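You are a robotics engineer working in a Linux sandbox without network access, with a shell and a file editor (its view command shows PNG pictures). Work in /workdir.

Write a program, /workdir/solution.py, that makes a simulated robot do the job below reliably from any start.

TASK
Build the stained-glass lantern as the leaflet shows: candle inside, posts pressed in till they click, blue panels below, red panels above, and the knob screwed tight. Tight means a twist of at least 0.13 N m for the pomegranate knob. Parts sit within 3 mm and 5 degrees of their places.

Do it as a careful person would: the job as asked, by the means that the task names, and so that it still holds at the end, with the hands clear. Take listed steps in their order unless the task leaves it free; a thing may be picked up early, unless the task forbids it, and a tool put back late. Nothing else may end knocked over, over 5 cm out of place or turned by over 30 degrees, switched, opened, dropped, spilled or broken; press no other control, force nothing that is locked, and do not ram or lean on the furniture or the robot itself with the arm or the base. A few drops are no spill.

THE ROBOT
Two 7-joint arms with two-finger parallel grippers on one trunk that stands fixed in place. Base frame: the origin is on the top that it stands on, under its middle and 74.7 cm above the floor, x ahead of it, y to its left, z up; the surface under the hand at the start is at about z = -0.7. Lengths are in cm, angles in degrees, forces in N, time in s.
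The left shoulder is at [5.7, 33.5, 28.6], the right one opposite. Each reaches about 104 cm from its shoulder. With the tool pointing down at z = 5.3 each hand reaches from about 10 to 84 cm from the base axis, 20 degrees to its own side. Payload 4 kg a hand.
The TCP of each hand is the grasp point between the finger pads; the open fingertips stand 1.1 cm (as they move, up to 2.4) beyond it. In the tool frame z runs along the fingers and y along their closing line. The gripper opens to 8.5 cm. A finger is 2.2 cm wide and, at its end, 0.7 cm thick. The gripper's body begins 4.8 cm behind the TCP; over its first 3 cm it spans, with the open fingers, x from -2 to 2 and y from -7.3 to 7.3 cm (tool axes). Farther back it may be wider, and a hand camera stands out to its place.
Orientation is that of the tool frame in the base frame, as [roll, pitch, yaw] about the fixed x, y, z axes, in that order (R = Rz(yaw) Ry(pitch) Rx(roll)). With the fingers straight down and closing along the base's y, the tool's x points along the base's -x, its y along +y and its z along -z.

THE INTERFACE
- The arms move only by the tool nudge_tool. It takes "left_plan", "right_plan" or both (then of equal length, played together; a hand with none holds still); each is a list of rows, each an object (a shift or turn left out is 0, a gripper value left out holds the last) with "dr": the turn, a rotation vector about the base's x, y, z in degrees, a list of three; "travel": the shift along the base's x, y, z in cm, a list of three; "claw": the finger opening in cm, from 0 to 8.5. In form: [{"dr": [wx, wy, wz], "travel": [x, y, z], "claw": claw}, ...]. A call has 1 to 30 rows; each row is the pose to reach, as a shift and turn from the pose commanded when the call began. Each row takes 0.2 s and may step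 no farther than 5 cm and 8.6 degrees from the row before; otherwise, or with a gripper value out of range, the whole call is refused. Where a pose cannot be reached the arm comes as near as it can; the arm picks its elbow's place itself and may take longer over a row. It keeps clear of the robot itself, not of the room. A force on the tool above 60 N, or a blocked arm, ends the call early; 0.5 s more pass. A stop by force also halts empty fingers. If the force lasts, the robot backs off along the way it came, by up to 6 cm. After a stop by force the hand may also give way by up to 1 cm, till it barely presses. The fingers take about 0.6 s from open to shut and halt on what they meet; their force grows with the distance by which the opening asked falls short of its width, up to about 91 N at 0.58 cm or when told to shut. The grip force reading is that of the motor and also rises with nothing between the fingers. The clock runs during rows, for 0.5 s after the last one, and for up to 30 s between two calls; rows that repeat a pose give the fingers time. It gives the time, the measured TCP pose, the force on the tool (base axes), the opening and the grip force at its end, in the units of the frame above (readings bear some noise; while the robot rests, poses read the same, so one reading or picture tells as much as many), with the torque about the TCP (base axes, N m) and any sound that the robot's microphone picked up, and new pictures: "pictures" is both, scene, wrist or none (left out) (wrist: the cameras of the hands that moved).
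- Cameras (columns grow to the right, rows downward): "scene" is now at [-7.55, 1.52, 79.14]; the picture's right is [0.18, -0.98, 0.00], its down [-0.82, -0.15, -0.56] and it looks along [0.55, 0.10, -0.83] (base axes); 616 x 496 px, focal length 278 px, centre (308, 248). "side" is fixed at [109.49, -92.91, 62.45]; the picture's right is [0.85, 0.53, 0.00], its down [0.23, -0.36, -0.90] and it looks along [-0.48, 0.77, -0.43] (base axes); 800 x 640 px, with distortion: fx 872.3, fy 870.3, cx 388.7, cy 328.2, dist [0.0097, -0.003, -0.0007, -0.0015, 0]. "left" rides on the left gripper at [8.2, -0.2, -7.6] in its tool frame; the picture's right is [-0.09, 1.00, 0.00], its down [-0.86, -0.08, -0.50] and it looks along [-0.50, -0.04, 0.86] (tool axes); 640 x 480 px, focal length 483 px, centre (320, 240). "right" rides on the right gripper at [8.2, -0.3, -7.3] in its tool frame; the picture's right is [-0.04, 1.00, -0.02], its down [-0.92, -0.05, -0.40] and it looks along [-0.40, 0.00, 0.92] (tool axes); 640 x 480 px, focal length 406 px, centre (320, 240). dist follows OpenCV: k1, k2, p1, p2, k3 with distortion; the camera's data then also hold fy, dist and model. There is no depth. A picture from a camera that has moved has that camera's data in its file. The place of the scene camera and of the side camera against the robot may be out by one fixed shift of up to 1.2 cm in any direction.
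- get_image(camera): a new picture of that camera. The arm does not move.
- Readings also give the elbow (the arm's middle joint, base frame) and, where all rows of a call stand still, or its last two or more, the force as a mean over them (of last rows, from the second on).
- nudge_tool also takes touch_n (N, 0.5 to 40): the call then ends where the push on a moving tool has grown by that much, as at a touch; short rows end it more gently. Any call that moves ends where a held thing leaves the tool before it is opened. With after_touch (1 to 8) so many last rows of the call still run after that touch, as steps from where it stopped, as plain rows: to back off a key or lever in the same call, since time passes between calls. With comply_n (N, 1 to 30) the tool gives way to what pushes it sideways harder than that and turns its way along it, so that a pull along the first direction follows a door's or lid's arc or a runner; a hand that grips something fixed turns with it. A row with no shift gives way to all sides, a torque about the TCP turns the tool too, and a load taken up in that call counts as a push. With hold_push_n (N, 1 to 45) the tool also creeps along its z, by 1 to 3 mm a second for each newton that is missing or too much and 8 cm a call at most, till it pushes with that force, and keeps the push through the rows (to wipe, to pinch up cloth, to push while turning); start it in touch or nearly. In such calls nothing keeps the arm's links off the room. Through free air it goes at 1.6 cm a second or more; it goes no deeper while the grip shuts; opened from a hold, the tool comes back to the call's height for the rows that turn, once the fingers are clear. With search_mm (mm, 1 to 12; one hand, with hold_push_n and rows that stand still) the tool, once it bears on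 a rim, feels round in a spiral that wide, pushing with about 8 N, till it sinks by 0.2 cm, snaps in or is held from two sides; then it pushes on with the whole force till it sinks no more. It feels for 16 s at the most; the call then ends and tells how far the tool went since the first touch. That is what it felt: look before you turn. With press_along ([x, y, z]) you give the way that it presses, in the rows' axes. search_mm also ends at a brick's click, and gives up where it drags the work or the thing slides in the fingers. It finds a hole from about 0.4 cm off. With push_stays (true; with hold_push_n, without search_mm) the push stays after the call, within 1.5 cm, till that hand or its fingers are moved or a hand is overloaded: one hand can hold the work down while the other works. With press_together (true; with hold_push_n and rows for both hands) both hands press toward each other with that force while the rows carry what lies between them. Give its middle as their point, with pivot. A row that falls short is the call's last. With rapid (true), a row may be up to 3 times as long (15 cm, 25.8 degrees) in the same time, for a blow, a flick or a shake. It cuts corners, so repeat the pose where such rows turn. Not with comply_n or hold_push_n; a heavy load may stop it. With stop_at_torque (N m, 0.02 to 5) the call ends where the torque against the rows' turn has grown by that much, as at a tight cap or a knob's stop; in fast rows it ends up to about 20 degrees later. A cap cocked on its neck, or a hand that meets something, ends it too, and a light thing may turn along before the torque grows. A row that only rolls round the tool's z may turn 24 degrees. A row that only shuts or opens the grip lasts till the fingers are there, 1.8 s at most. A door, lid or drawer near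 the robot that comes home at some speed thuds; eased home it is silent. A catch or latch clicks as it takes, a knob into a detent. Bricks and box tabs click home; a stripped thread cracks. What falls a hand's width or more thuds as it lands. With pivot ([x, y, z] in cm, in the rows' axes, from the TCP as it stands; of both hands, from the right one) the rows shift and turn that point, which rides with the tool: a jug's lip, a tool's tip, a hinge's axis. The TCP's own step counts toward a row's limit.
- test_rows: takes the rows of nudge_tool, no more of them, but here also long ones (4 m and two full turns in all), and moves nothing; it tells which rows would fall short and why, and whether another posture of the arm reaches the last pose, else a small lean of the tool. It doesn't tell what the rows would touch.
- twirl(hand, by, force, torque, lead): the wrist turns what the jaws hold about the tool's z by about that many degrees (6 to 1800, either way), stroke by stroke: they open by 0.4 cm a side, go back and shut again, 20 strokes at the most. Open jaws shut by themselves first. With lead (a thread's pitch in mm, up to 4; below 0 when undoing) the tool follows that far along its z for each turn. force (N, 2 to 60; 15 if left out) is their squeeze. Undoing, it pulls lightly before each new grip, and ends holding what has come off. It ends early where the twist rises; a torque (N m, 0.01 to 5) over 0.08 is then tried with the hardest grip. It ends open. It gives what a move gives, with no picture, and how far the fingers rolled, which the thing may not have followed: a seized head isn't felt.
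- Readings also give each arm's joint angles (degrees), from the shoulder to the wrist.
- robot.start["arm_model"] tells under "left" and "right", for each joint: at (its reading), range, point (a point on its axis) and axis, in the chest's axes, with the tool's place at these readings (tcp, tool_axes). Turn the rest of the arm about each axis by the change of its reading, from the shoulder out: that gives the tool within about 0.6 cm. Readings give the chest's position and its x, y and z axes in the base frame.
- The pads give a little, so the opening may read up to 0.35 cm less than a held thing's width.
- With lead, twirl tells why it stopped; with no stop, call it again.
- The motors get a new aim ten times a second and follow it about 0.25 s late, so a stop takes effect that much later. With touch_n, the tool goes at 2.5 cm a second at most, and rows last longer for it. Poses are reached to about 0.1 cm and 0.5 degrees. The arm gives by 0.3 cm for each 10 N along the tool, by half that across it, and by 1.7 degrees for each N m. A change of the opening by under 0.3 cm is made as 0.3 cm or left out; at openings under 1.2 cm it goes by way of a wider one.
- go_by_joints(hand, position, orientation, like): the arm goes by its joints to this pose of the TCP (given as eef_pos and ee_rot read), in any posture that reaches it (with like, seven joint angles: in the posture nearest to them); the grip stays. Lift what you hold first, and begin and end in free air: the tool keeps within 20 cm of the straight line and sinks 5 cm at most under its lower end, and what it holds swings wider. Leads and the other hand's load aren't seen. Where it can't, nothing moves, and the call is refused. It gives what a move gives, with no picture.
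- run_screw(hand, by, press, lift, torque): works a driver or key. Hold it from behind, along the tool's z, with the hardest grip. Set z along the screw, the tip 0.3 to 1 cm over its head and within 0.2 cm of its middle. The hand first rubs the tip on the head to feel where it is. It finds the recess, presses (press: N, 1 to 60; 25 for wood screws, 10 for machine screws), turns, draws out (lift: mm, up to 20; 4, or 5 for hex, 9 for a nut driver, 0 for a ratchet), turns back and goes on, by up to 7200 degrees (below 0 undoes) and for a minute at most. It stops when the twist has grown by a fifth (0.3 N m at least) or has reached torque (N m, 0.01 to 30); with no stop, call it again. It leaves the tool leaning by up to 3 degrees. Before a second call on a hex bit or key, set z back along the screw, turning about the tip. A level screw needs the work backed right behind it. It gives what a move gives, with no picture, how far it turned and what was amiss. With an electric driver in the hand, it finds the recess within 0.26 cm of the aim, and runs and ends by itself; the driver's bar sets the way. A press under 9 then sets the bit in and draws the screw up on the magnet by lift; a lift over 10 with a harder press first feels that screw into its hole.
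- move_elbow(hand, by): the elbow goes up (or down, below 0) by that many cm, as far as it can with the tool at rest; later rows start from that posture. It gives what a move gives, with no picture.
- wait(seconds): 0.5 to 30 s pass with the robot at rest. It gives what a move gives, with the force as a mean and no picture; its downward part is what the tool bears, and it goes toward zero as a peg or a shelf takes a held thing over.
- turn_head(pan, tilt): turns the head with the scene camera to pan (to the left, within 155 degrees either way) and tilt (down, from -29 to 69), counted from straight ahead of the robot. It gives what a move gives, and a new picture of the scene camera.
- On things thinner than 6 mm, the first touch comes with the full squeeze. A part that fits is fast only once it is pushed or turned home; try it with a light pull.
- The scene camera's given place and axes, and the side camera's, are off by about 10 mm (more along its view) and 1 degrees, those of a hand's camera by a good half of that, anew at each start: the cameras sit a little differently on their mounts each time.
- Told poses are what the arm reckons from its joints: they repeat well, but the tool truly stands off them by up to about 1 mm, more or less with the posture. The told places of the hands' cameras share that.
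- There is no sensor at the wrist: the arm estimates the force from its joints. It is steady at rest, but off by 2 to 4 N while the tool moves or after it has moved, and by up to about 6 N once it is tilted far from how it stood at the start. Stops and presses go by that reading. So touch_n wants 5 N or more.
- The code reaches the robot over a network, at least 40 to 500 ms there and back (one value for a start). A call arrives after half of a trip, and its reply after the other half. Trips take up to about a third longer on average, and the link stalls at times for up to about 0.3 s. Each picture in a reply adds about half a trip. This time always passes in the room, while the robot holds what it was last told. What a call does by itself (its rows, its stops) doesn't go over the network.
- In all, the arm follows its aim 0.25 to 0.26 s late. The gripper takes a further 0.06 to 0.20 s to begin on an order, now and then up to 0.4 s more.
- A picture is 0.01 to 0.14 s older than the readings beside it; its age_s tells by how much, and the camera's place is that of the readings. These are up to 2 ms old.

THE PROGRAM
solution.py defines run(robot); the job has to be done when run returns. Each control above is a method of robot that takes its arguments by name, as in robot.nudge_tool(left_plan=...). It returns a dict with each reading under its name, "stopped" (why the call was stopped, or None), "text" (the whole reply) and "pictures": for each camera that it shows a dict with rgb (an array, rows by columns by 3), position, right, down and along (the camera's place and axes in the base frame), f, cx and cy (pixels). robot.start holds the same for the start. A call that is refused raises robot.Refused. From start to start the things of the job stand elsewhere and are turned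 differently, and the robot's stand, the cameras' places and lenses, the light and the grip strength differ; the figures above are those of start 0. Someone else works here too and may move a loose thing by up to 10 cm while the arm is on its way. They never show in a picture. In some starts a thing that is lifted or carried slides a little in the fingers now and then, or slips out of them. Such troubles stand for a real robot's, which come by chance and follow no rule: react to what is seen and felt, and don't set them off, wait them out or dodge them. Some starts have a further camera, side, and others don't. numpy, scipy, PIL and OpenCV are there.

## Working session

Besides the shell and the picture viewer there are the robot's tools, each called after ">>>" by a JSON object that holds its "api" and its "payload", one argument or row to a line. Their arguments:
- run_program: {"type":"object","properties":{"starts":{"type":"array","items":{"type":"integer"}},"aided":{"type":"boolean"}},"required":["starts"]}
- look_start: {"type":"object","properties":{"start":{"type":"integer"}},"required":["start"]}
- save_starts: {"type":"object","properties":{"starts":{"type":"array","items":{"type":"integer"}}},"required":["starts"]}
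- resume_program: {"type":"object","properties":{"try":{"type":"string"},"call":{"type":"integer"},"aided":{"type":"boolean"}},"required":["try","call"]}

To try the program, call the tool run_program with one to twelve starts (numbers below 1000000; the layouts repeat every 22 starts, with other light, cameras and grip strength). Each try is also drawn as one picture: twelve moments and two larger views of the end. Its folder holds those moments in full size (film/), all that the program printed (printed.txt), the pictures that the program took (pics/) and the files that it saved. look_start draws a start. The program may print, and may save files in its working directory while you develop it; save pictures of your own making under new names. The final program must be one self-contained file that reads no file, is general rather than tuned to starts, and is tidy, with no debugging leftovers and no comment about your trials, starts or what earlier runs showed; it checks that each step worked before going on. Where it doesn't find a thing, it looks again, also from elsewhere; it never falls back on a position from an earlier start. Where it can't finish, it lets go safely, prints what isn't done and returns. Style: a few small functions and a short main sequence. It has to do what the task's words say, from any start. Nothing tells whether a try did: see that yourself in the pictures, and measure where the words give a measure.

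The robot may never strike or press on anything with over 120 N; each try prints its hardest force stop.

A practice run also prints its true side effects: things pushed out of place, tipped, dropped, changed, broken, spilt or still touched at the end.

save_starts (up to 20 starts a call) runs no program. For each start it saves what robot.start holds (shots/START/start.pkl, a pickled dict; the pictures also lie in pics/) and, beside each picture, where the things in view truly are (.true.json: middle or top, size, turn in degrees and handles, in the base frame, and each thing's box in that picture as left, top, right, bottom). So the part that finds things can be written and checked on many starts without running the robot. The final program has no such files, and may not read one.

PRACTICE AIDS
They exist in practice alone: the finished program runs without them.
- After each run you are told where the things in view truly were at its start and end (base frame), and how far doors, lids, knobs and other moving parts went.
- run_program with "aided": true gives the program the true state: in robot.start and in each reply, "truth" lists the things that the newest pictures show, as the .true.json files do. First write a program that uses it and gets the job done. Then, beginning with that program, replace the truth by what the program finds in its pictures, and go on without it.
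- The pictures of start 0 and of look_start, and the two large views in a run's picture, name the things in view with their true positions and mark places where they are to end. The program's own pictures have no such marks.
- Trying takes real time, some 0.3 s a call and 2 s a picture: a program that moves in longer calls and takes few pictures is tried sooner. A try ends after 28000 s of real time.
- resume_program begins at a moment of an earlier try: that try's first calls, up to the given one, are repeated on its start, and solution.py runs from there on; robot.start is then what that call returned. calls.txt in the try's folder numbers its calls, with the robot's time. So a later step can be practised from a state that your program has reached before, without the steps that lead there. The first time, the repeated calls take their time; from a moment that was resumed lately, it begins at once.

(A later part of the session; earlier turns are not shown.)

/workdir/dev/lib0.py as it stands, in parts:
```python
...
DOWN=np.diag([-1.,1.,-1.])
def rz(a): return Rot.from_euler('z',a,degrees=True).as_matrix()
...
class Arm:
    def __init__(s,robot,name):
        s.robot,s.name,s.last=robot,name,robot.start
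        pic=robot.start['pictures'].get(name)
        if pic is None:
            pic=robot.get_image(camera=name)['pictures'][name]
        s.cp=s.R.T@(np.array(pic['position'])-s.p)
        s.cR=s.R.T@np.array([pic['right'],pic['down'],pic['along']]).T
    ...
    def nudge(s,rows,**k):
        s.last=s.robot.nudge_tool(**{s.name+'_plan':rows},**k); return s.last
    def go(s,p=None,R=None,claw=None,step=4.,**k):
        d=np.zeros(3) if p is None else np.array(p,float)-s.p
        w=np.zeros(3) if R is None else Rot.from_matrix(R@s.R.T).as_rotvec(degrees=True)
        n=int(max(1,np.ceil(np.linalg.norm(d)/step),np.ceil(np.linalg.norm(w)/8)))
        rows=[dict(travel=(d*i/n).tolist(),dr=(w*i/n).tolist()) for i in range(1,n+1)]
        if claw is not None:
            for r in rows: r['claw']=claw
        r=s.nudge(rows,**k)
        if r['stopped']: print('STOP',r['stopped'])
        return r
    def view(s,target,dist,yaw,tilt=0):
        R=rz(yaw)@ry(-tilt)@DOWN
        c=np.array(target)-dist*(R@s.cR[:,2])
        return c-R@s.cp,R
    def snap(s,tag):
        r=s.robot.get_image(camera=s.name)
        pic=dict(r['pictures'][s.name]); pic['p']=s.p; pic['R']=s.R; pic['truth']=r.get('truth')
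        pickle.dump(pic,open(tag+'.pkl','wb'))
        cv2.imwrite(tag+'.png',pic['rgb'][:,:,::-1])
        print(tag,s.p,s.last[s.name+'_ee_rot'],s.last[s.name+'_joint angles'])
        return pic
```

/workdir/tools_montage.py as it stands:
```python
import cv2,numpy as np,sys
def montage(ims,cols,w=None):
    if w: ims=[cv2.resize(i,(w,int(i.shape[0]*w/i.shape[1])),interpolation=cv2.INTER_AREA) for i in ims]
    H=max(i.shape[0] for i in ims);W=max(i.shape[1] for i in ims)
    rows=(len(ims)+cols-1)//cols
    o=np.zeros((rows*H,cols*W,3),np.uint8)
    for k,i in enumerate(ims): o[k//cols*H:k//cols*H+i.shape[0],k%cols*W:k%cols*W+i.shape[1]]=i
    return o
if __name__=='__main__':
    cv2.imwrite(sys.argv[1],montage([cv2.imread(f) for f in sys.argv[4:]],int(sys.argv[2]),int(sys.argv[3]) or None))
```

View /workdir/tmp/a.png

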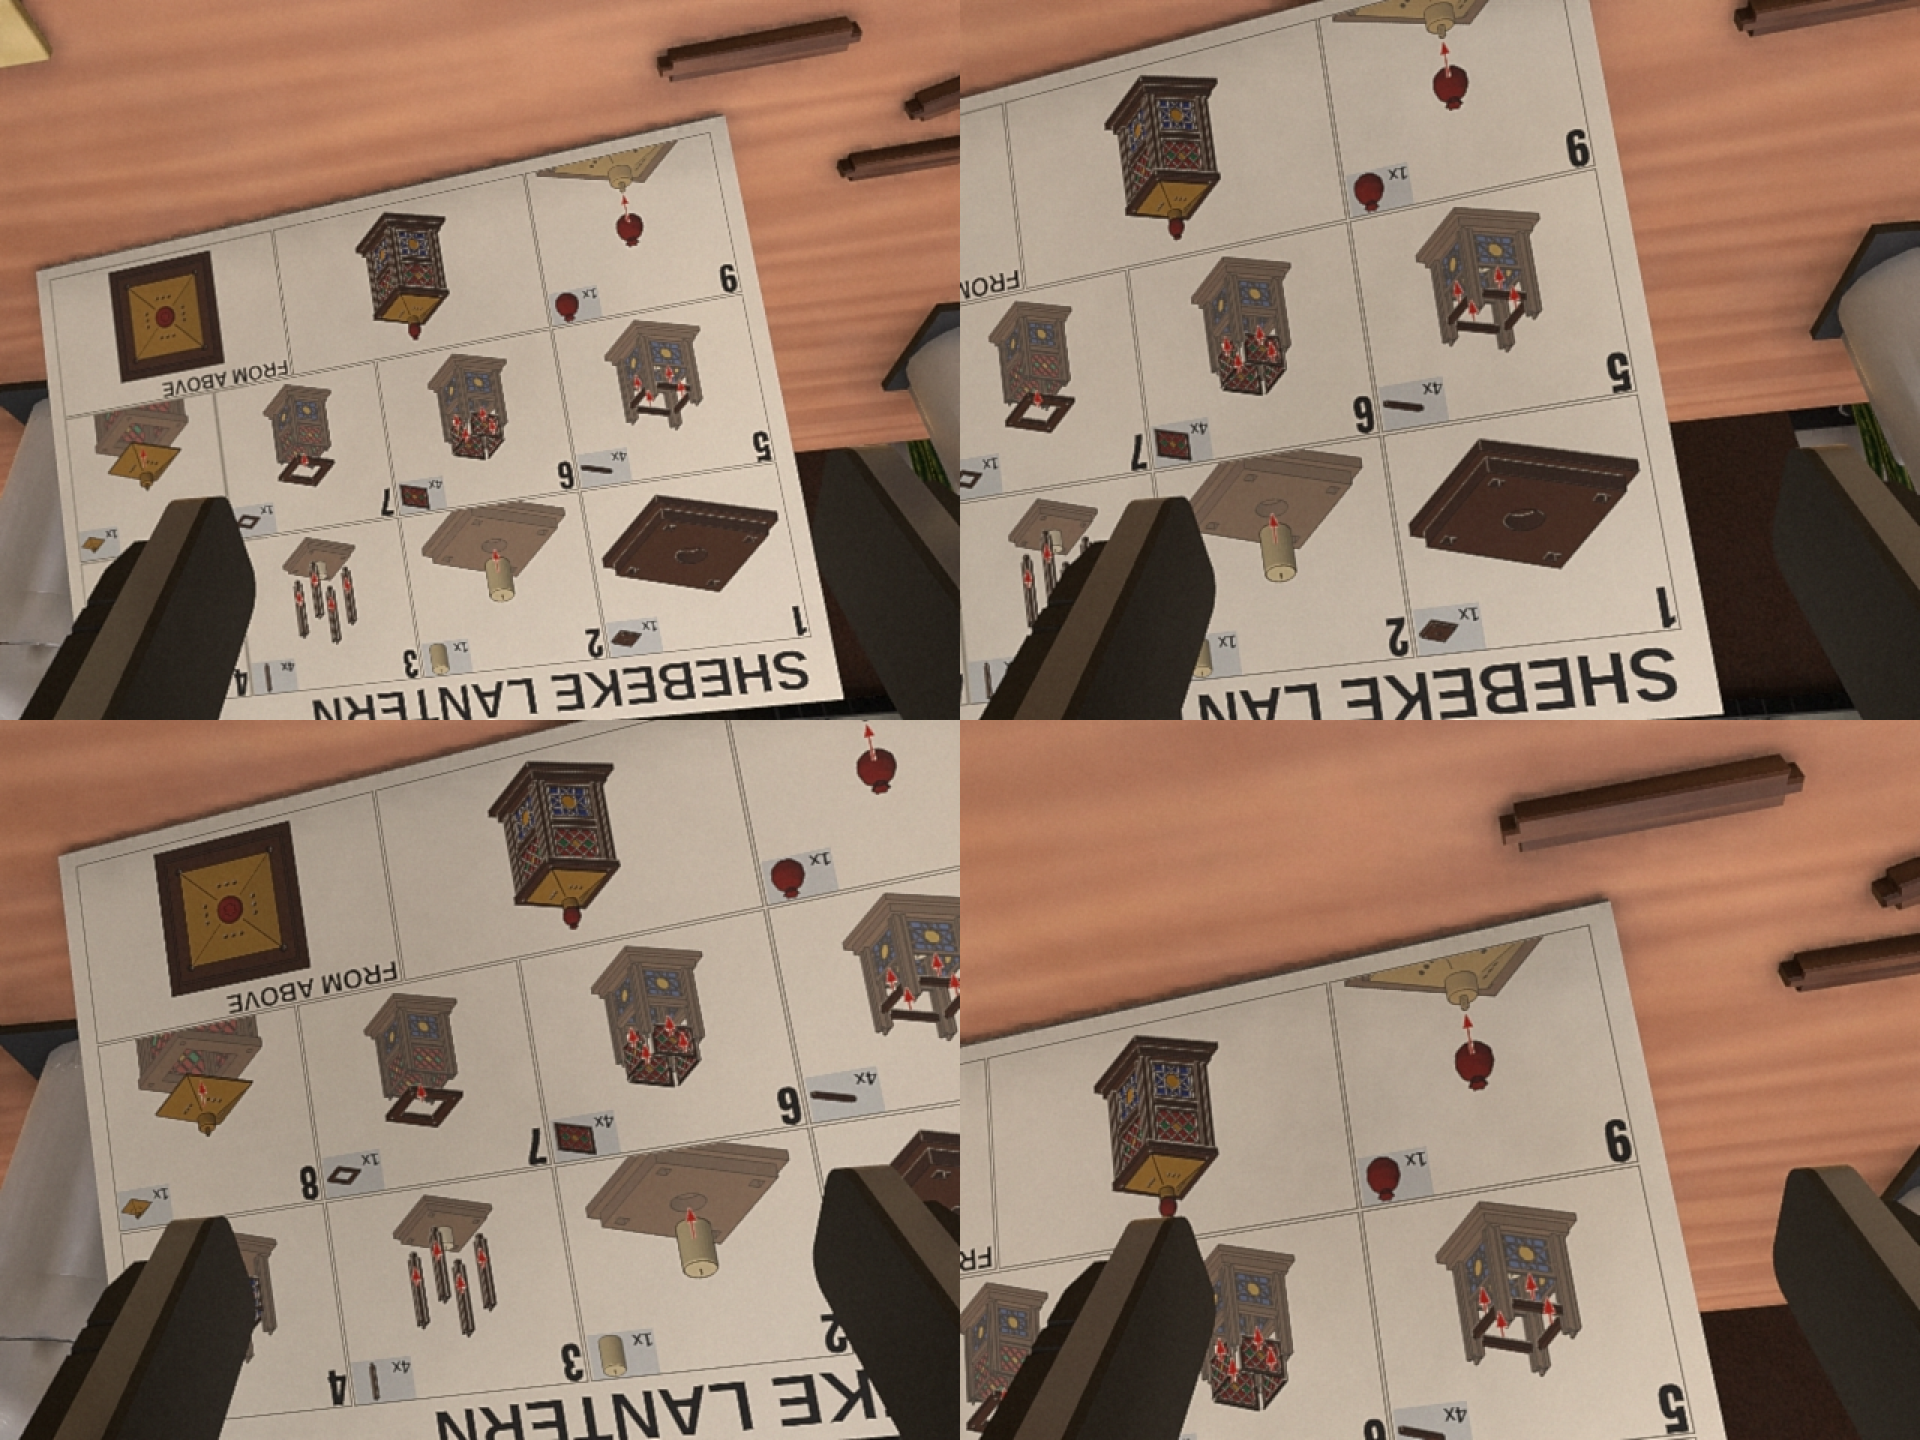

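```bash
cd /workdir/runs/004_start0; python3 ../../tools_montage.py ../../tmp/a.png 2 960 base0.png posts0.png posts1.png posts2.png;  python3 ../../tools_montage.py ../../tmp/b.png 2 960 pan0.png pan1.png rail2.png rail3.png
```

```text
(no output)
```

View /workdir/tmp/a.png

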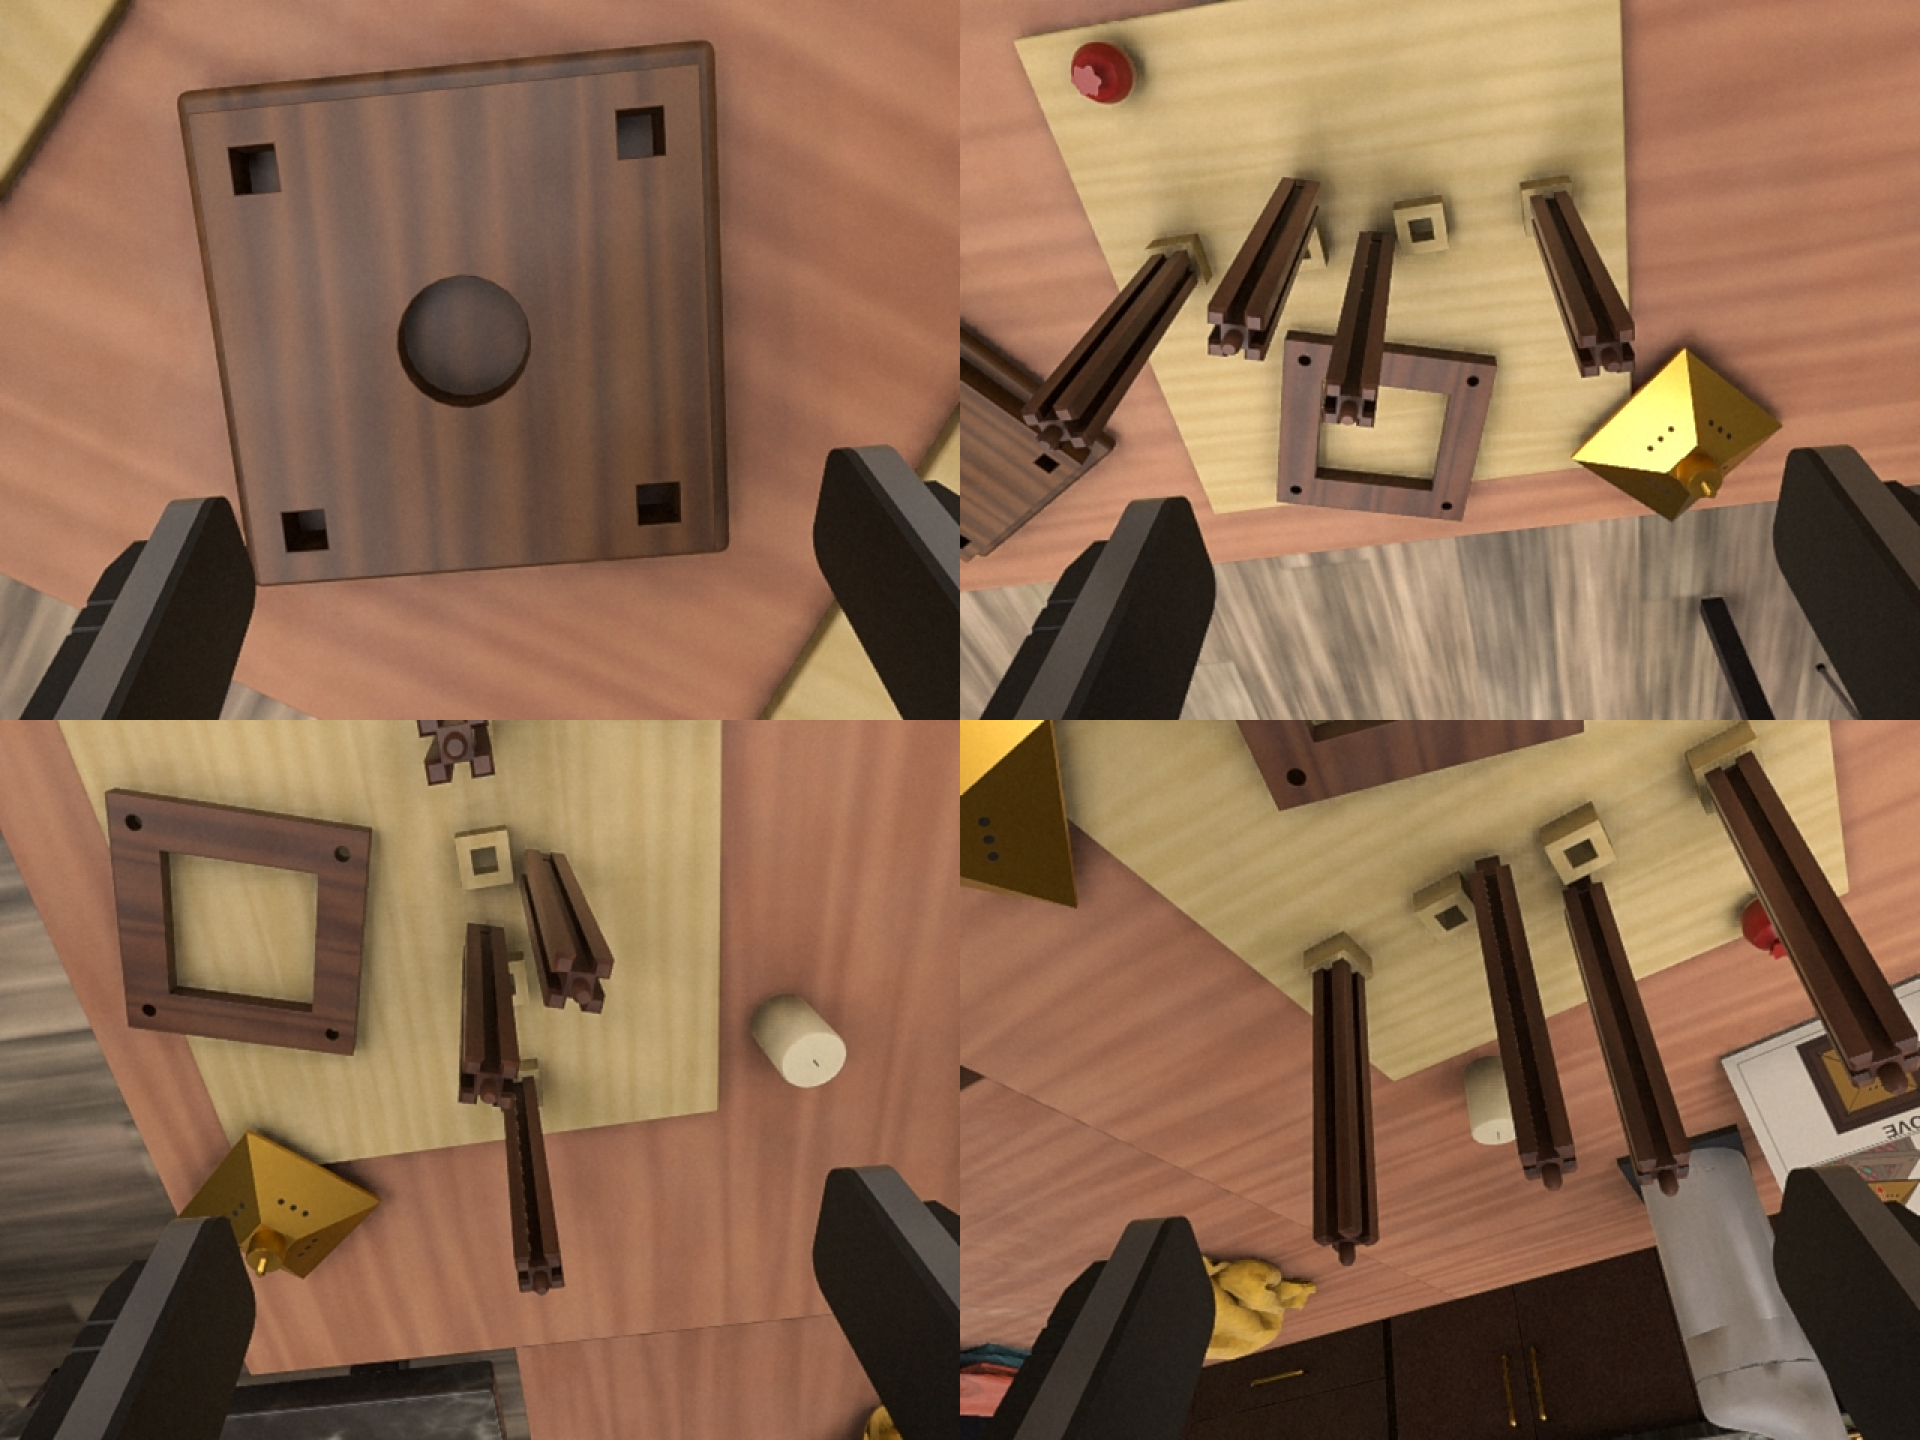

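View /workdir/tmp/b.png

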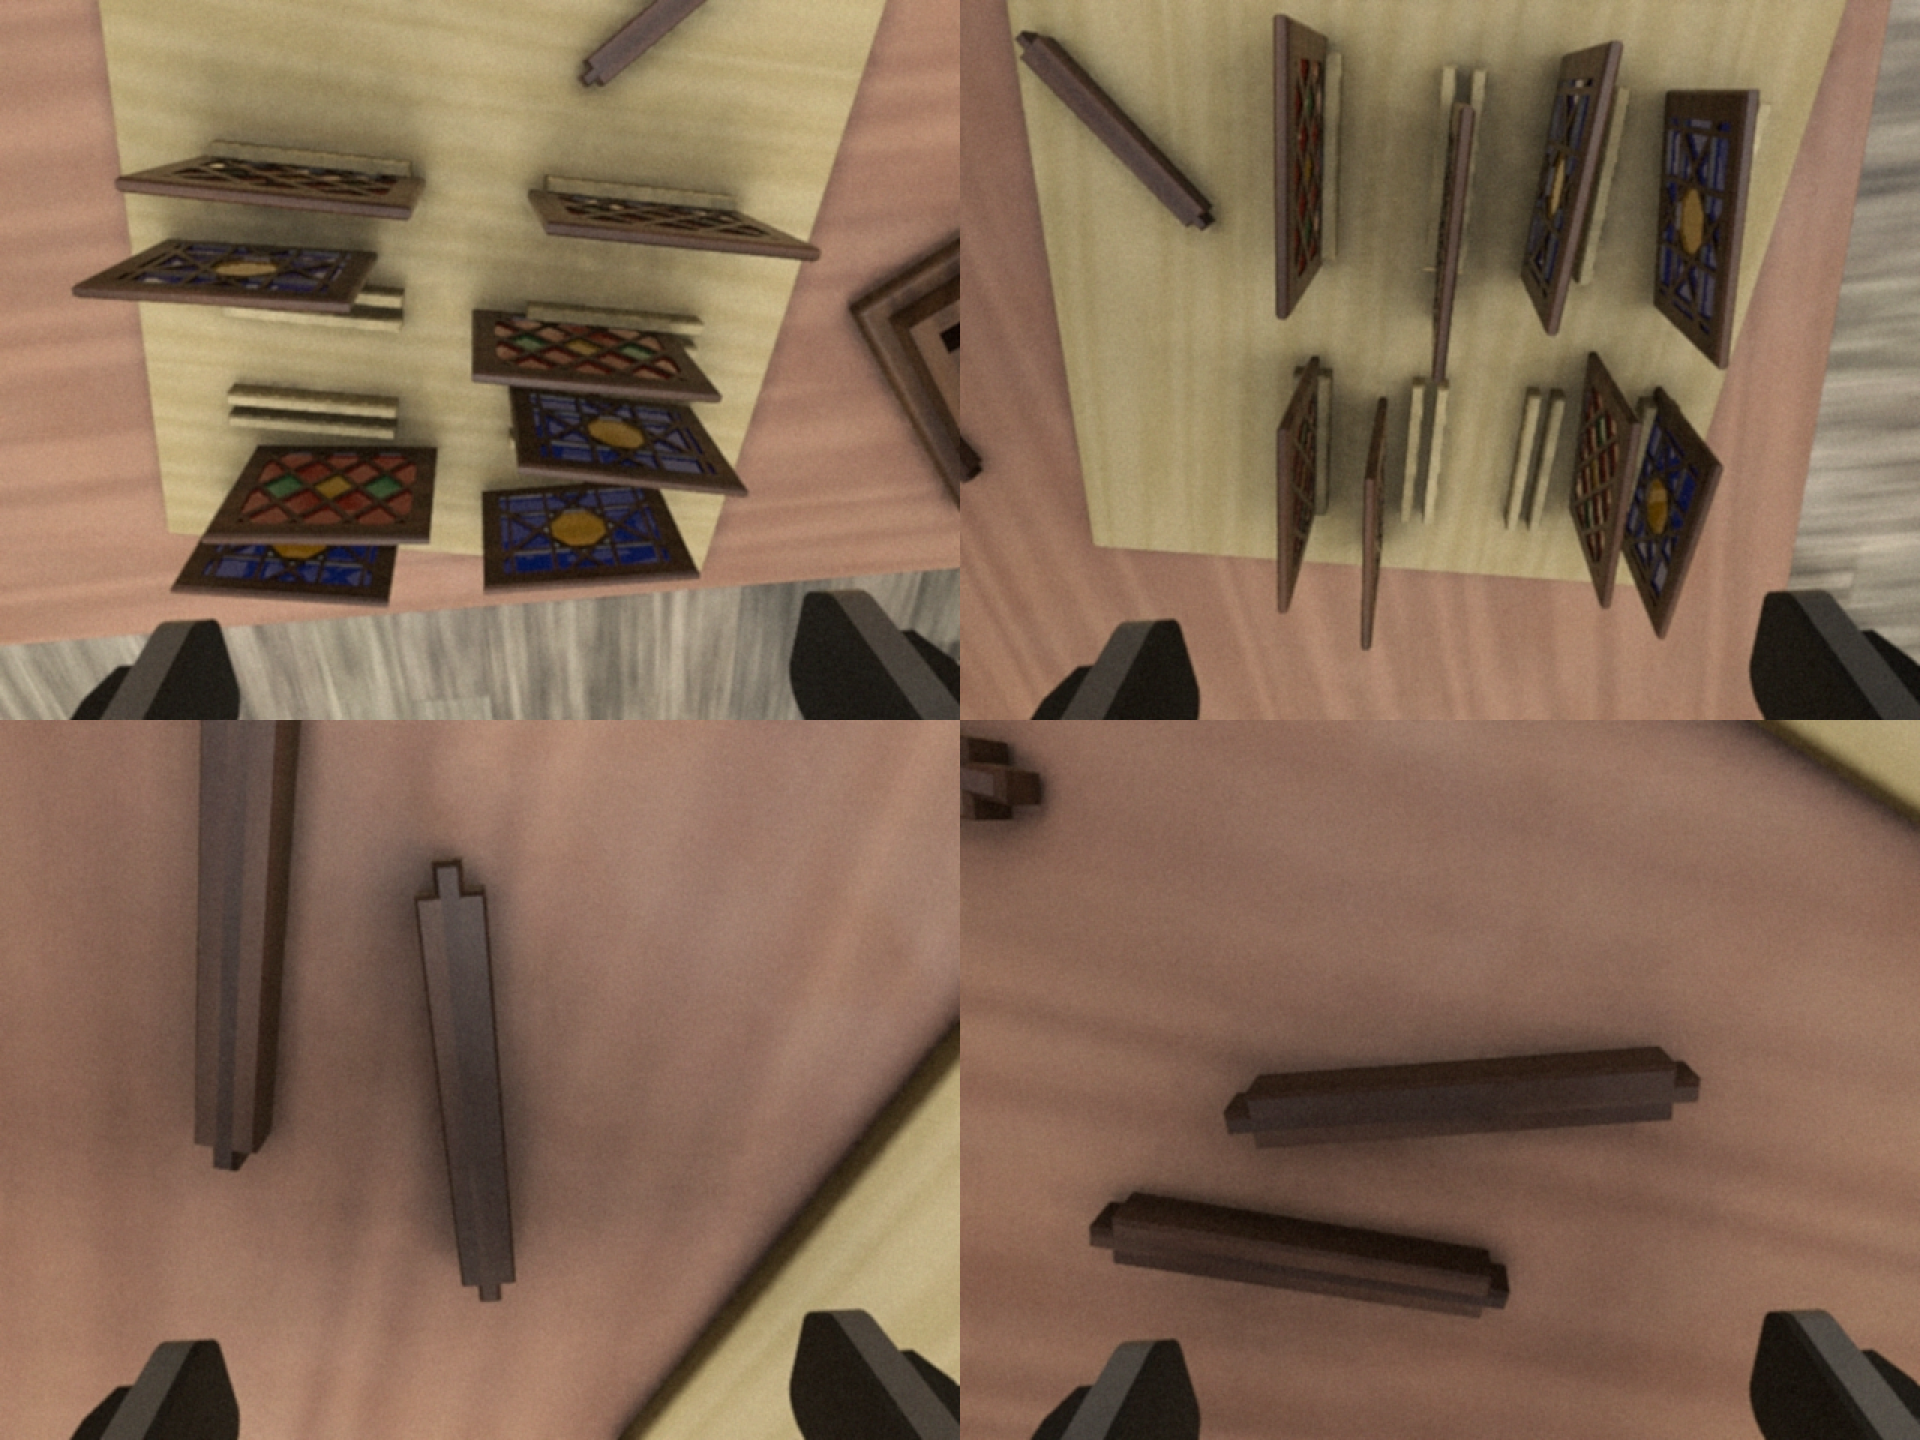

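```bash
cd /workdir; cat > dev/stat.py <<'E'
import pickle,json,cv2,sys,numpy as np
sys.path.insert(0,'.')
from tools_montage import *
ims=[]
for n in range(22):
    s=pickle.load(open(f'shots/{n}/start.pkl','rb'))
    t=json.load(open(f'shots/{n}/pics/000_scene.true.json'))['things']
    b=[x for x in t if 'base' in x['name']][0]
    c=np.array(b['centre'][:2])
    P=[x for x in t if 'panel' in x['name']]
    gaps=[]
    for a in P:
        u=np.array([np.cos(np.radians(a['yaw'])),np.sin(np.radians(a['yaw']))]);nn=np.array([-u[1],u[0]])
        g=9
        for o in P:
            if o is a: continue
            v=np.array([np.cos(np.radians(o['yaw'])),np.sin(np.radians(o['yaw']))])
            pts=np.array(o['centre'][:2])+np.linspace(-4.4,4.4,45)[:,None]*v-a['centre'][:2]
            m=abs(pts@u)<1.4
            if m.any(): g=min(g,abs(pts[m]@nn).min())
        gaps.append(g)
    RL=[x for x in t if 'rail' in x['name']]
    print(n,'base',c,'dL %.0f dR %.0f'%(np.hypot(*(c-[5.7,33.5])),np.hypot(*(c-[5.7,-33.5]))),'mingap %.1f'%min(gaps),'pantilt',max(x['tilt'] for x in P),len(P),'pan far %.0f'%max(np.hypot(x['centre'][0]-5.7,x['centre'][1]+33.5) for x in P),'rails',[(x['tilt'],round(np.hypot(x['centre'][0]-5.7,x['centre'][1]+33.5))) for x in RL],[k for k,v in s['pictures'].items() if 'dist' in v], [x['foot_top_z'][0] for x in P if x['foot_top_z'][0]!=P[0]['foot_top_z'][0]])
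    p=s['pictures']['scene']
    X,Y=np.meshgrid(np.arange(85,5,-.3),np.arange(70,-80,-.3),indexing='ij')
    W=np.stack([X,Y,0*X],-1)-p['position']
    z=W@p['along'];u=W@p['right']/z*p['f']+p['cx'];v=W@p['down']/z*p['f']+p['cy']
    im=cv2.remap(p['rgb'][:,:,::-1].copy(),u.astype('f4'),v.astype('f4'),cv2.INTER_LINEAR)
    for y in (33.5,-33.5): cv2.circle(im,(int((70-y)/.3),int((85-5.7)/.3)),int(60/.3),(0,255,0),1)
    cv2.putText(im,str(n),(10,30),0,1,(0,255,255),2);ims.append(im)
cv2.imwrite('tmp/a.png',montage(ims,4))
E
python3 - < dev/stat.py; mv dev/stat.py dev/layouts.py
```

```text
0 base [57.4  6.8] dL 58 dR 66 mingap 2.8 pantilt 0 8 pan far 61 rails [(0, 43), (0, 23), (0, 35), (0, 26)] ['side'] []
1 base [ 49.7 -15.7] dL 66 dR 47 mingap 2.6 pantilt 0 8 pan far 58 rails [(90, 38), (90, 47), (0, 40), (0, 38)] ['side'] []
2 base [53.4  2. ] dL 57 dR 59 mingap 2.4 pantilt 0 8 pan far 60 rails [(0, 35), (0, 35), (9, 31), (0, 17)] ['side'] []
3 base [47.7 -7. ] dL 58 dR 50 mingap 3.1 pantilt 0 8 pan far 57 rails [(0, 34), (10, 26), (0, 26), (0, 34)] ['side'] []
4 base [ 53.7 -14.6] dL 68 dR 52 mingap 2.6 pantilt 0 8 pan far 52 rails [(0, 14), (0, 23), (0, 33), (0, 37)] ['side'] []
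5 base [56.1 -8. ] dL 65 dR 56 mingap 3.8 pantilt 0 8 pan far 58 rails [(0, 18), (0, 29), (0, 23), (0, 32)] ['side'] []
6 base [ 56.9 -11.1] dL 68 dR 56 mingap 3.0 pantilt 0 8 pan far 65 rails [(0, 33), (0, 41), (0, 43), (0, 38)] ['side'] []
7 base [45.4  3.5] dL 50 dR 54 mingap 3.0 pantilt 0 8 pan far 63 rails [(0, 34), (0, 29), (0, 40), (0, 37)] ['side'] []
8 base [53.7  5.6] dL 56 dR 62 mingap 2.6 pantilt 0 8 pan far 58 rails [(0, 17), (0, 36), (0, 12), (0, 39)] ['side'] []
9 base [61.9  1.4] dL 65 dR 66 mingap 3.9 pantilt 0 8 pan far 63 rails [(0, 31), (0, 36), (10, 34), (0, 33)] ['side'] []
10 base [50.5  2.2] dL 55 dR 57 mingap 3.3 pantilt 0 8 pan far 66 rails [(0, 51), (0, 38), (0, 36), (0, 27)] ['side'] []
11 base [ 55.9 -13.3] dL 69 dR 54 mingap 4.0 pantilt 0 8 pan far 55 rails [(0, 35), (0, 19), (0, 30), (0, 35)] ['side'] []
12 base [58.1 -2.5] dL 64 dR 61 mingap 3.5 pantilt 0 8 pan far 61 rails [(0, 39), (0, 20), (0, 40), (0, 30)] ['side'] []
13 base [55.4  2.6] dL 59 dR 61 mingap 3.6 pantilt 0 8 pan far 69 rails [(0, 48), (0, 43), (0, 24), (0, 40)] ['side'] []
14 base [65.3  4.2] dL 66 dR 71 mingap 2.6 pantilt 0 8 pan far 69 rails [(0, 49), (0, 23), (0, 43), (0, 47)] ['side'] []
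15 base [46.9 -8.5] dL 59 dR 48 mingap 2.9 pantilt 0 8 pan far 61 rails [(0, 38), (0, 30), (0, 26), (0, 37)] ['side'] []
16 base [53.8  8.3] dL 54 dR 64 mingap 3.5 pantilt 0 8 pan far 65 rails [(0, 44), (0, 28), (0, 39), (0, 32)] ['side'] []
17 base [50.3  0.5] dL 55 dR 56 mingap 2.6 pantilt 0 8 pan far 62 rails [(0, 32), (90, 44), (0, 37), (0, 17)] ['side'] []
18 base [56.  -0.1] dL 60 dR 60 mingap 3.3 pantilt 0 8 pan far 65 rails [(0, 36), (25, 35), (0, 44), (5, 31)] ['side'] []
19 base [ 49.5 -14.3] dL 65 dR 48 mingap 3.0 pantilt 0 8 pan far 62 rails [(0, 34), (0, 43), (0, 25), (0, 34)] ['side'] []
20 base [42.  -4.4] dL 52 dR 47 mingap 2.7 pantilt 0 8 pan far 62 rails [(0, 38), (0, 25), (0, 22), (0, 40)] ['side'] []
21 base [48.4 -7.3] dL 59 dR 50 mingap 3.6 pantilt 0 8 pan far 61 rails [(0, 35), (0, 35), (0, 27), (0, 16)] ['side'] []
```

View /workdir/tmp/a.png

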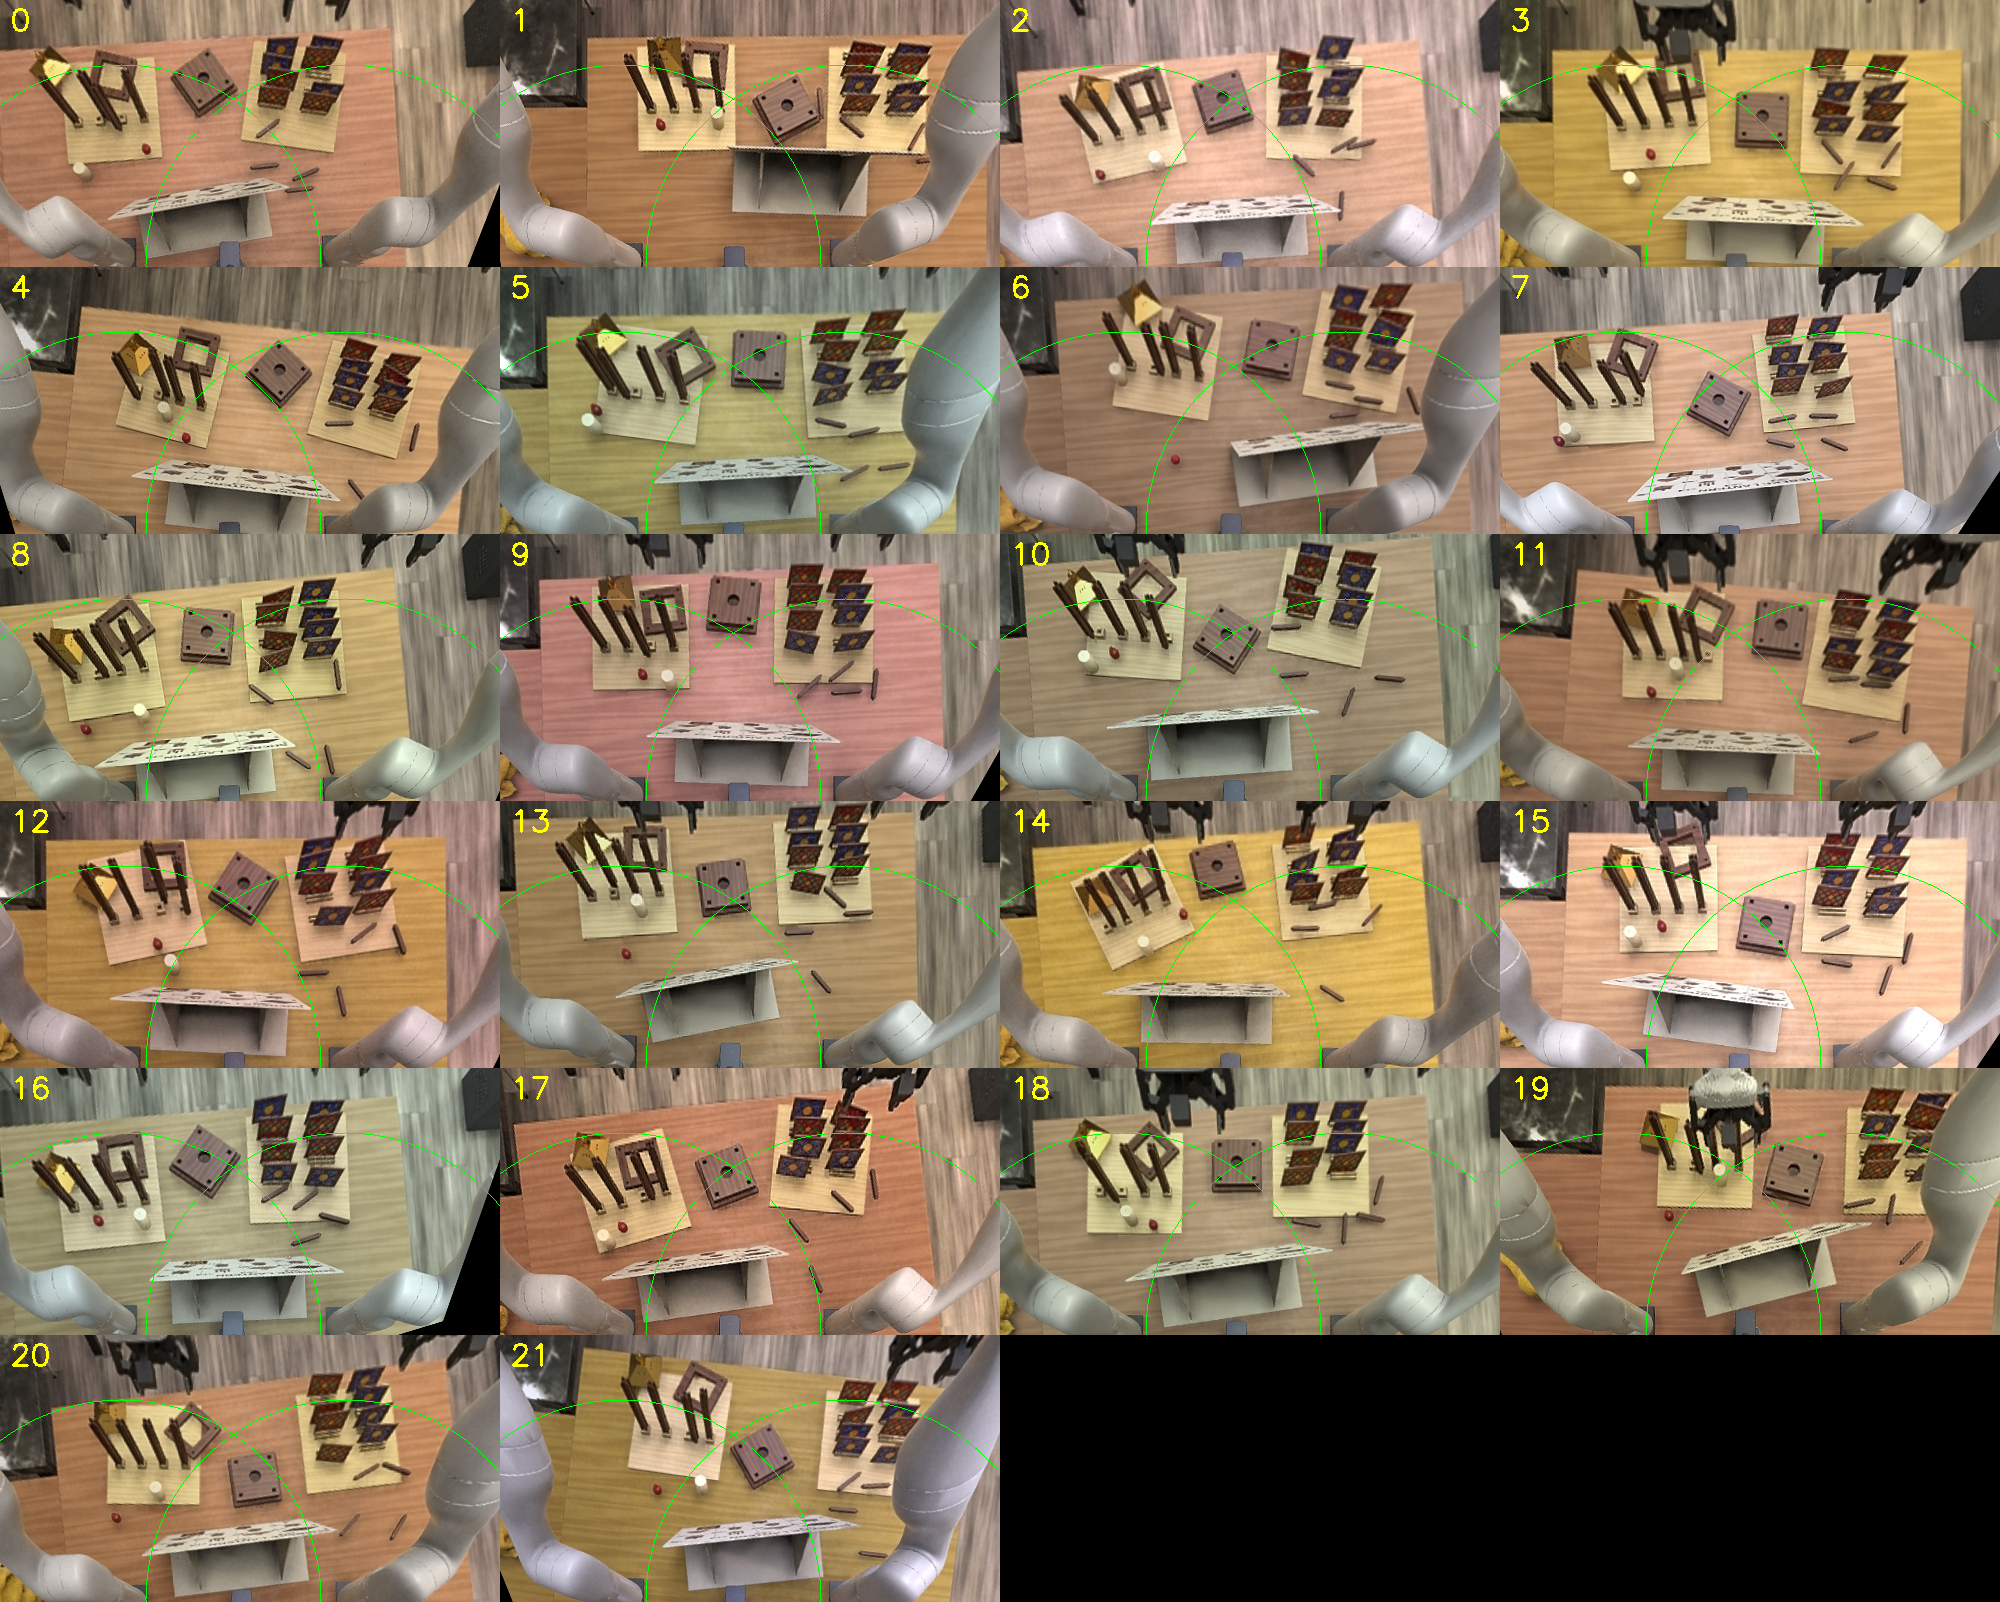

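```bash
cd /workdir; python3 - <<'E'
s=open('dev/lib0.py').read()
s=s.replace("        r=s.nudge(rows,**k)\n","        if n<30: rows.append(rows[-1])\n        r=s.nudge(rows,**k)\n")
open('dev/lib0.py','w').write(s)
E
cat > dev/ex2.py <<'E'
def run(robot):
    L,R=Arm(robot,'left'),Arm(robot,'right')
    R.go([40,-35,32],rz(-60)@DOWN)
    B=[57.4,6.8,2]
    k=0
    for yaw,tilt,d in [(0,0,36),(0,20,30),(40,-15,24),(90,0,24),(150,0,24),(150,-25,24),(200,0,24),(260,0,30),(260,-20,20)]:
        L.go(*L.view(B,d,yaw,tilt)); L.snap(f'Lb{k}'); k+=1
    L.go([50,15,30],rz(130)@DOWN)
    L.go([45,30,30],rz(20)@DOWN)
    k=0
    for t,d,yaw,tilt in [([46,30,16],18,20,0),([46,34,16],16,20,-20),([46,34,16],16,100,-10),([46,34,16],16,190,-20),([46,34,12],20,190,10)]:
        L.go(*L.view(t,d,yaw,tilt)); L.snap(f'Lp{k}'); k+=1
    k=0
    for t,d,yaw,tilt in [([59.3,34,1],30,166,-20),([59.3,34,1],20,166,-20),([59.3,34,1],30,166,-20),([61.8,52.6,3],28,136,-20),([61.8,52.6,3],18,136,-20),([61.8,52.6,3],17,136,25),([61.8,52.6,3],17,226,20)]:
        if k==1: k+=1; continue
        L.go(*L.view(t,d,yaw,tilt)); L.snap(f'Lf{k}'); k+=1
    L.go([55,52,30],rz(130)@DOWN)
    L.go([33,36,30],rz(20)@DOWN)
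    k=0
    for t,d,yaw,tilt in [([33,36,3],26,20,0),([30.4,42.4,3],16,20,0),([30.4,42.4,3],16,90,25)]:
        L.go(*L.view(t,d,yaw,tilt)); L.snap(f'Lc{k}'); k+=1
    L.go([33,42,32],rz(60)@DOWN)
    k=0
    for yaw,tilt,d in [(20,0,36),(20,20,30),(-20,-15,24),(-70,0,24),(-140,0,22),(-140,-25,24),(-200,0,22),(-260,0,30),(-260,-20,20)]:
        R.go(*R.view(B,d,yaw,tilt)); R.snap(f'Rb{k}'); k+=1
E
cat dev/lib0.py dev/ex2.py > solution.py
```

```text
(no output)
```

>>> {"api": "run_program", "payload": {
  "starts": [0]
}}

```text
start 0: the program ran to its end; ended at 97 s after 70 calls; force stops 0; side effects: none; picture: runs/005_start0/film.png
truly, at the start (base frame, cm): lantern base middle [57.4, 6.8, 0.7], turned 35.0 degrees; lantern candle middle [30.4, 42.4, 1.7], turned -156.0 degrees; blue lattice panel middle [64.3, -15.7, 3.3], turned -88.0 degrees; red lattice panel middle [48.7, -25.9, 3.3], turned 82.0 degrees; cross rail middle [43.3, -12.1, 0.6], turned -54.0 degrees; blue lattice panel middle [59.4, -14.3, 3.3], turned -100.0 degrees; red lattice panel middle [61.5, -26.4, 3.3], turned -94.0 degrees; cross rail middle [25.4, -21.5, -0.1], turned 96.0 degrees; blue lattice panel middle [64.3, -28.3, 3.3], turned 82.0 degrees; red lattice panel middle [50.5, -13.3, 3.3], turned -98.0 degrees; cross rail middle [32.6, -11.0, -0.1], turned 95.0 degrees; blue lattice panel middle [51.7, -28.2, 3.3], turned -96.0 degrees; red lattice panel middle [55.5, -15.8, 3.3], turned -98.0 degrees; cross rail middle [30.0, -23.4, -0.1], turned 112.0 degrees; top frame middle [59.3, 33.9, 0.7], turned -14.0 degrees; lantern roof middle [61.8, 52.6, 2.8], turned 136.0 degrees
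truly, at the end (base frame, cm): lantern base middle [57.4, 6.8, 0.7], turned 35.0 degrees; lantern candle middle [30.4, 42.4, 1.7], turned -156.0 degrees; blue lattice panel middle [64.3, -15.7, 3.3], turned -88.0 degrees; red lattice panel middle [48.7, -25.9, 3.3], turned 82.0 degrees; cross rail middle [43.3, -12.1, 0.6], turned -54.0 degrees; blue lattice panel middle [59.4, -14.3, 3.3], turned -100.0 degrees; red lattice panel middle [61.5, -26.4, 3.3], turned -94.0 degrees; cross rail middle [25.4, -21.5, -0.1], turned 96.0 degrees; blue lattice panel middle [64.3, -28.3, 3.3], turned 82.0 degrees; red lattice panel middle [50.5, -13.3, 3.3], turned -98.0 degrees; cross rail middle [32.6, -11.0, -0.1], turned 95.0 degrees; blue lattice panel middle [51.7, -28.2, 3.3], turned -96.0 degrees; red lattice panel middle [55.5, -15.8, 3.3], turned -98.0 degrees; cross rail middle [30.0, -23.4, -0.1], turned 112.0 degrees; top frame middle [59.3, 33.9, 0.7], turned -14.0 degrees; lantern roof middle [61.8, 52.6, 2.8], turned 136.0 degrees
[20.8, 50.1, -17.3, 59.7, 13.8, 71.8, -6.4]
Lb5 [54.81  6.68 15.62] [-180.0, -25.1, -29.9] [8.7, 31.4, -27.3, 105.4, 34.9, 24.3, -28.8]
Lb6 [61.44  6.77 15.19] [-180.0, 0.3, 19.7] [17.4, 50.3, -17.9, 59.4, 14.1, 72.4, -53.2]
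Lb7 [60.25 13.25 20.48] [179.8, -0.2, 80.4] [17.5, 41.0, -5.0, 65.7, 3.7, 73.3, -102.8]
Lb8 [58.21  4.9  11.7 ] [-179.6, -20.0, 79.8] [38.8, 55.0, 3.9, 57.4, 14.9, 77.6, -120.7]
Lp0 [44.76 30.7  24.04] [179.8, 0.1, -159.9] [-42.4, 29.5, -67.8, 100.6, 29.3, 70.1, 126.6]
Lp1 [47.91 35.76 21.85] [-179.9, -20.3, -160.2] [-37.2, 47.8, -60.8, 78.1, 27.6, 92.3, 137.6]
Lp2 [44.77 35.14 22.16] [-180.0, -9.8, -80.0] [-45.9, 22.9, -47.2, 104.0, 8.0, 58.7, 77.1]
Lp3 [43.9  32.6  21.86] [179.9, -20.0, 10.0] [-13.7, 4.9, -19.3, 124.0, 12.5, 32.6, -24.6]
Lp4 [49.56 33.46 21.26] [-179.9, 10.1, 10.0] [-13.0, 30.6, -17.9, 85.8, 7.0, 74.7, -15.7]
Lf0 [59.04 32.33 20.67] [-179.9, -20.1, -13.9] [-20.4, 25.7, -25.1, 99.9, 10.3, 37.2, 6.1]
Lf2 [58.96 32.34 20.56] [-179.9, -20.1, -13.9] [-20.4, 25.7, -25.1, 100.1, 10.3, 37.0, 6.1]
Lf3 [60.55 51.72 20.68] [179.8, -20.1, -44.1] [-51.4, 43.4, -42.6, 76.2, 11.1, 60.2, 59.3]
Lf4 [59.65 53.17 10.82] [179.8, -20.1, -44.1] [-52.4, 50.2, -39.4, 83.4, 14.0, 47.5, 61.7]
Lf5 [63.44 49.62  9.4 ] [-179.6, 25.4, -44.0] [-11.2, 64.1, -14.8, 45.5, 31.6, 90.3, 41.3]
Lf6 [64.43 53.82  9.65] [179.6, 19.9, 46.0] [-26.0, 73.7, -15.9, 20.8, 6.2, 104.1, -26.5]
Lc0 [27.9  35.75 18.02] [179.9, 0.0, -159.9] [-87.5, 15.0, -91.1, 133.0, 20.1, 49.1, 142.8]
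Lc1 [30.31 43.45  9.22] [-179.9, -0.1, -159.8] [-67.5, 31.2, -59.0, 135.1, 46.6, 37.4, 132.3]
Lc2 [29.41 39.86  8.87] [-179.9, 25.3, -90.1] [-2.2, 25.1, -22.0, 142.1, 58.7, 39.6, 17.3]
Rb0 [51.5   5.18 27.72] [-180.0, 0.0, -159.8] [25.2, 46.6, -39.8, 49.7, 27.7, 91.0, 145.8]
Rb1 [47.43  3.56 19.74] [180.0, 20.2, -160.1] [16.3, 35.7, -47.6, 94.8, 49.5, 51.8, 116.4]
Rb2 [59.72  6.23 16.57] [179.9, -15.1, 160.2] [30.5, 76.3, -52.5, 1.5, 39.4, 111.7, 124.6]
Rb3 [57.53  8.28 16.85] [-179.7, -0.1, 109.9] [26.3, 62.0, -45.1, 40.2, 38.5, 87.7, 56.4]
Rb4 [58.08  6.91 14.91] [-179.9, -0.1, 40.1] [26.6, 59.6, -33.9, 45.0, 29.0, 81.4, -9.9]
Rb5 [53.81  3.28 15.85] [179.9, -24.9, 39.7] [9.7, 40.5, -43.3, 95.8, 50.0, 35.3, -37.3]
Rb6 [57.76  6.23 14.94] [-179.8, 0.3, -19.8] [26.1, 58.2, -32.4, 47.4, 27.1, 80.0, -69.4]
Rb7 [57.68  3.09 22.26] [-180.0, -0.2, -80.1] [27.3, 50.9, -21.9, 45.6, 17.0, 85.9, -123.0]
Rb8 [56.24 10.49 12.29] [-179.9, -19.8, -80.0] [47.5, 79.6, -34.7, 2.5, 50.8, 110.2, -124.9]
```

```bash
cd /workdir/runs/005_start0; python3 ../../tools_montage.py ../../tmp/a.png 3 0 Lp0.png Lp1.png Lp2.png Lp3.png Lp4.png Lf4.png Lf5.png Lc0.png Lc2.png
```

```text
(no output)
```

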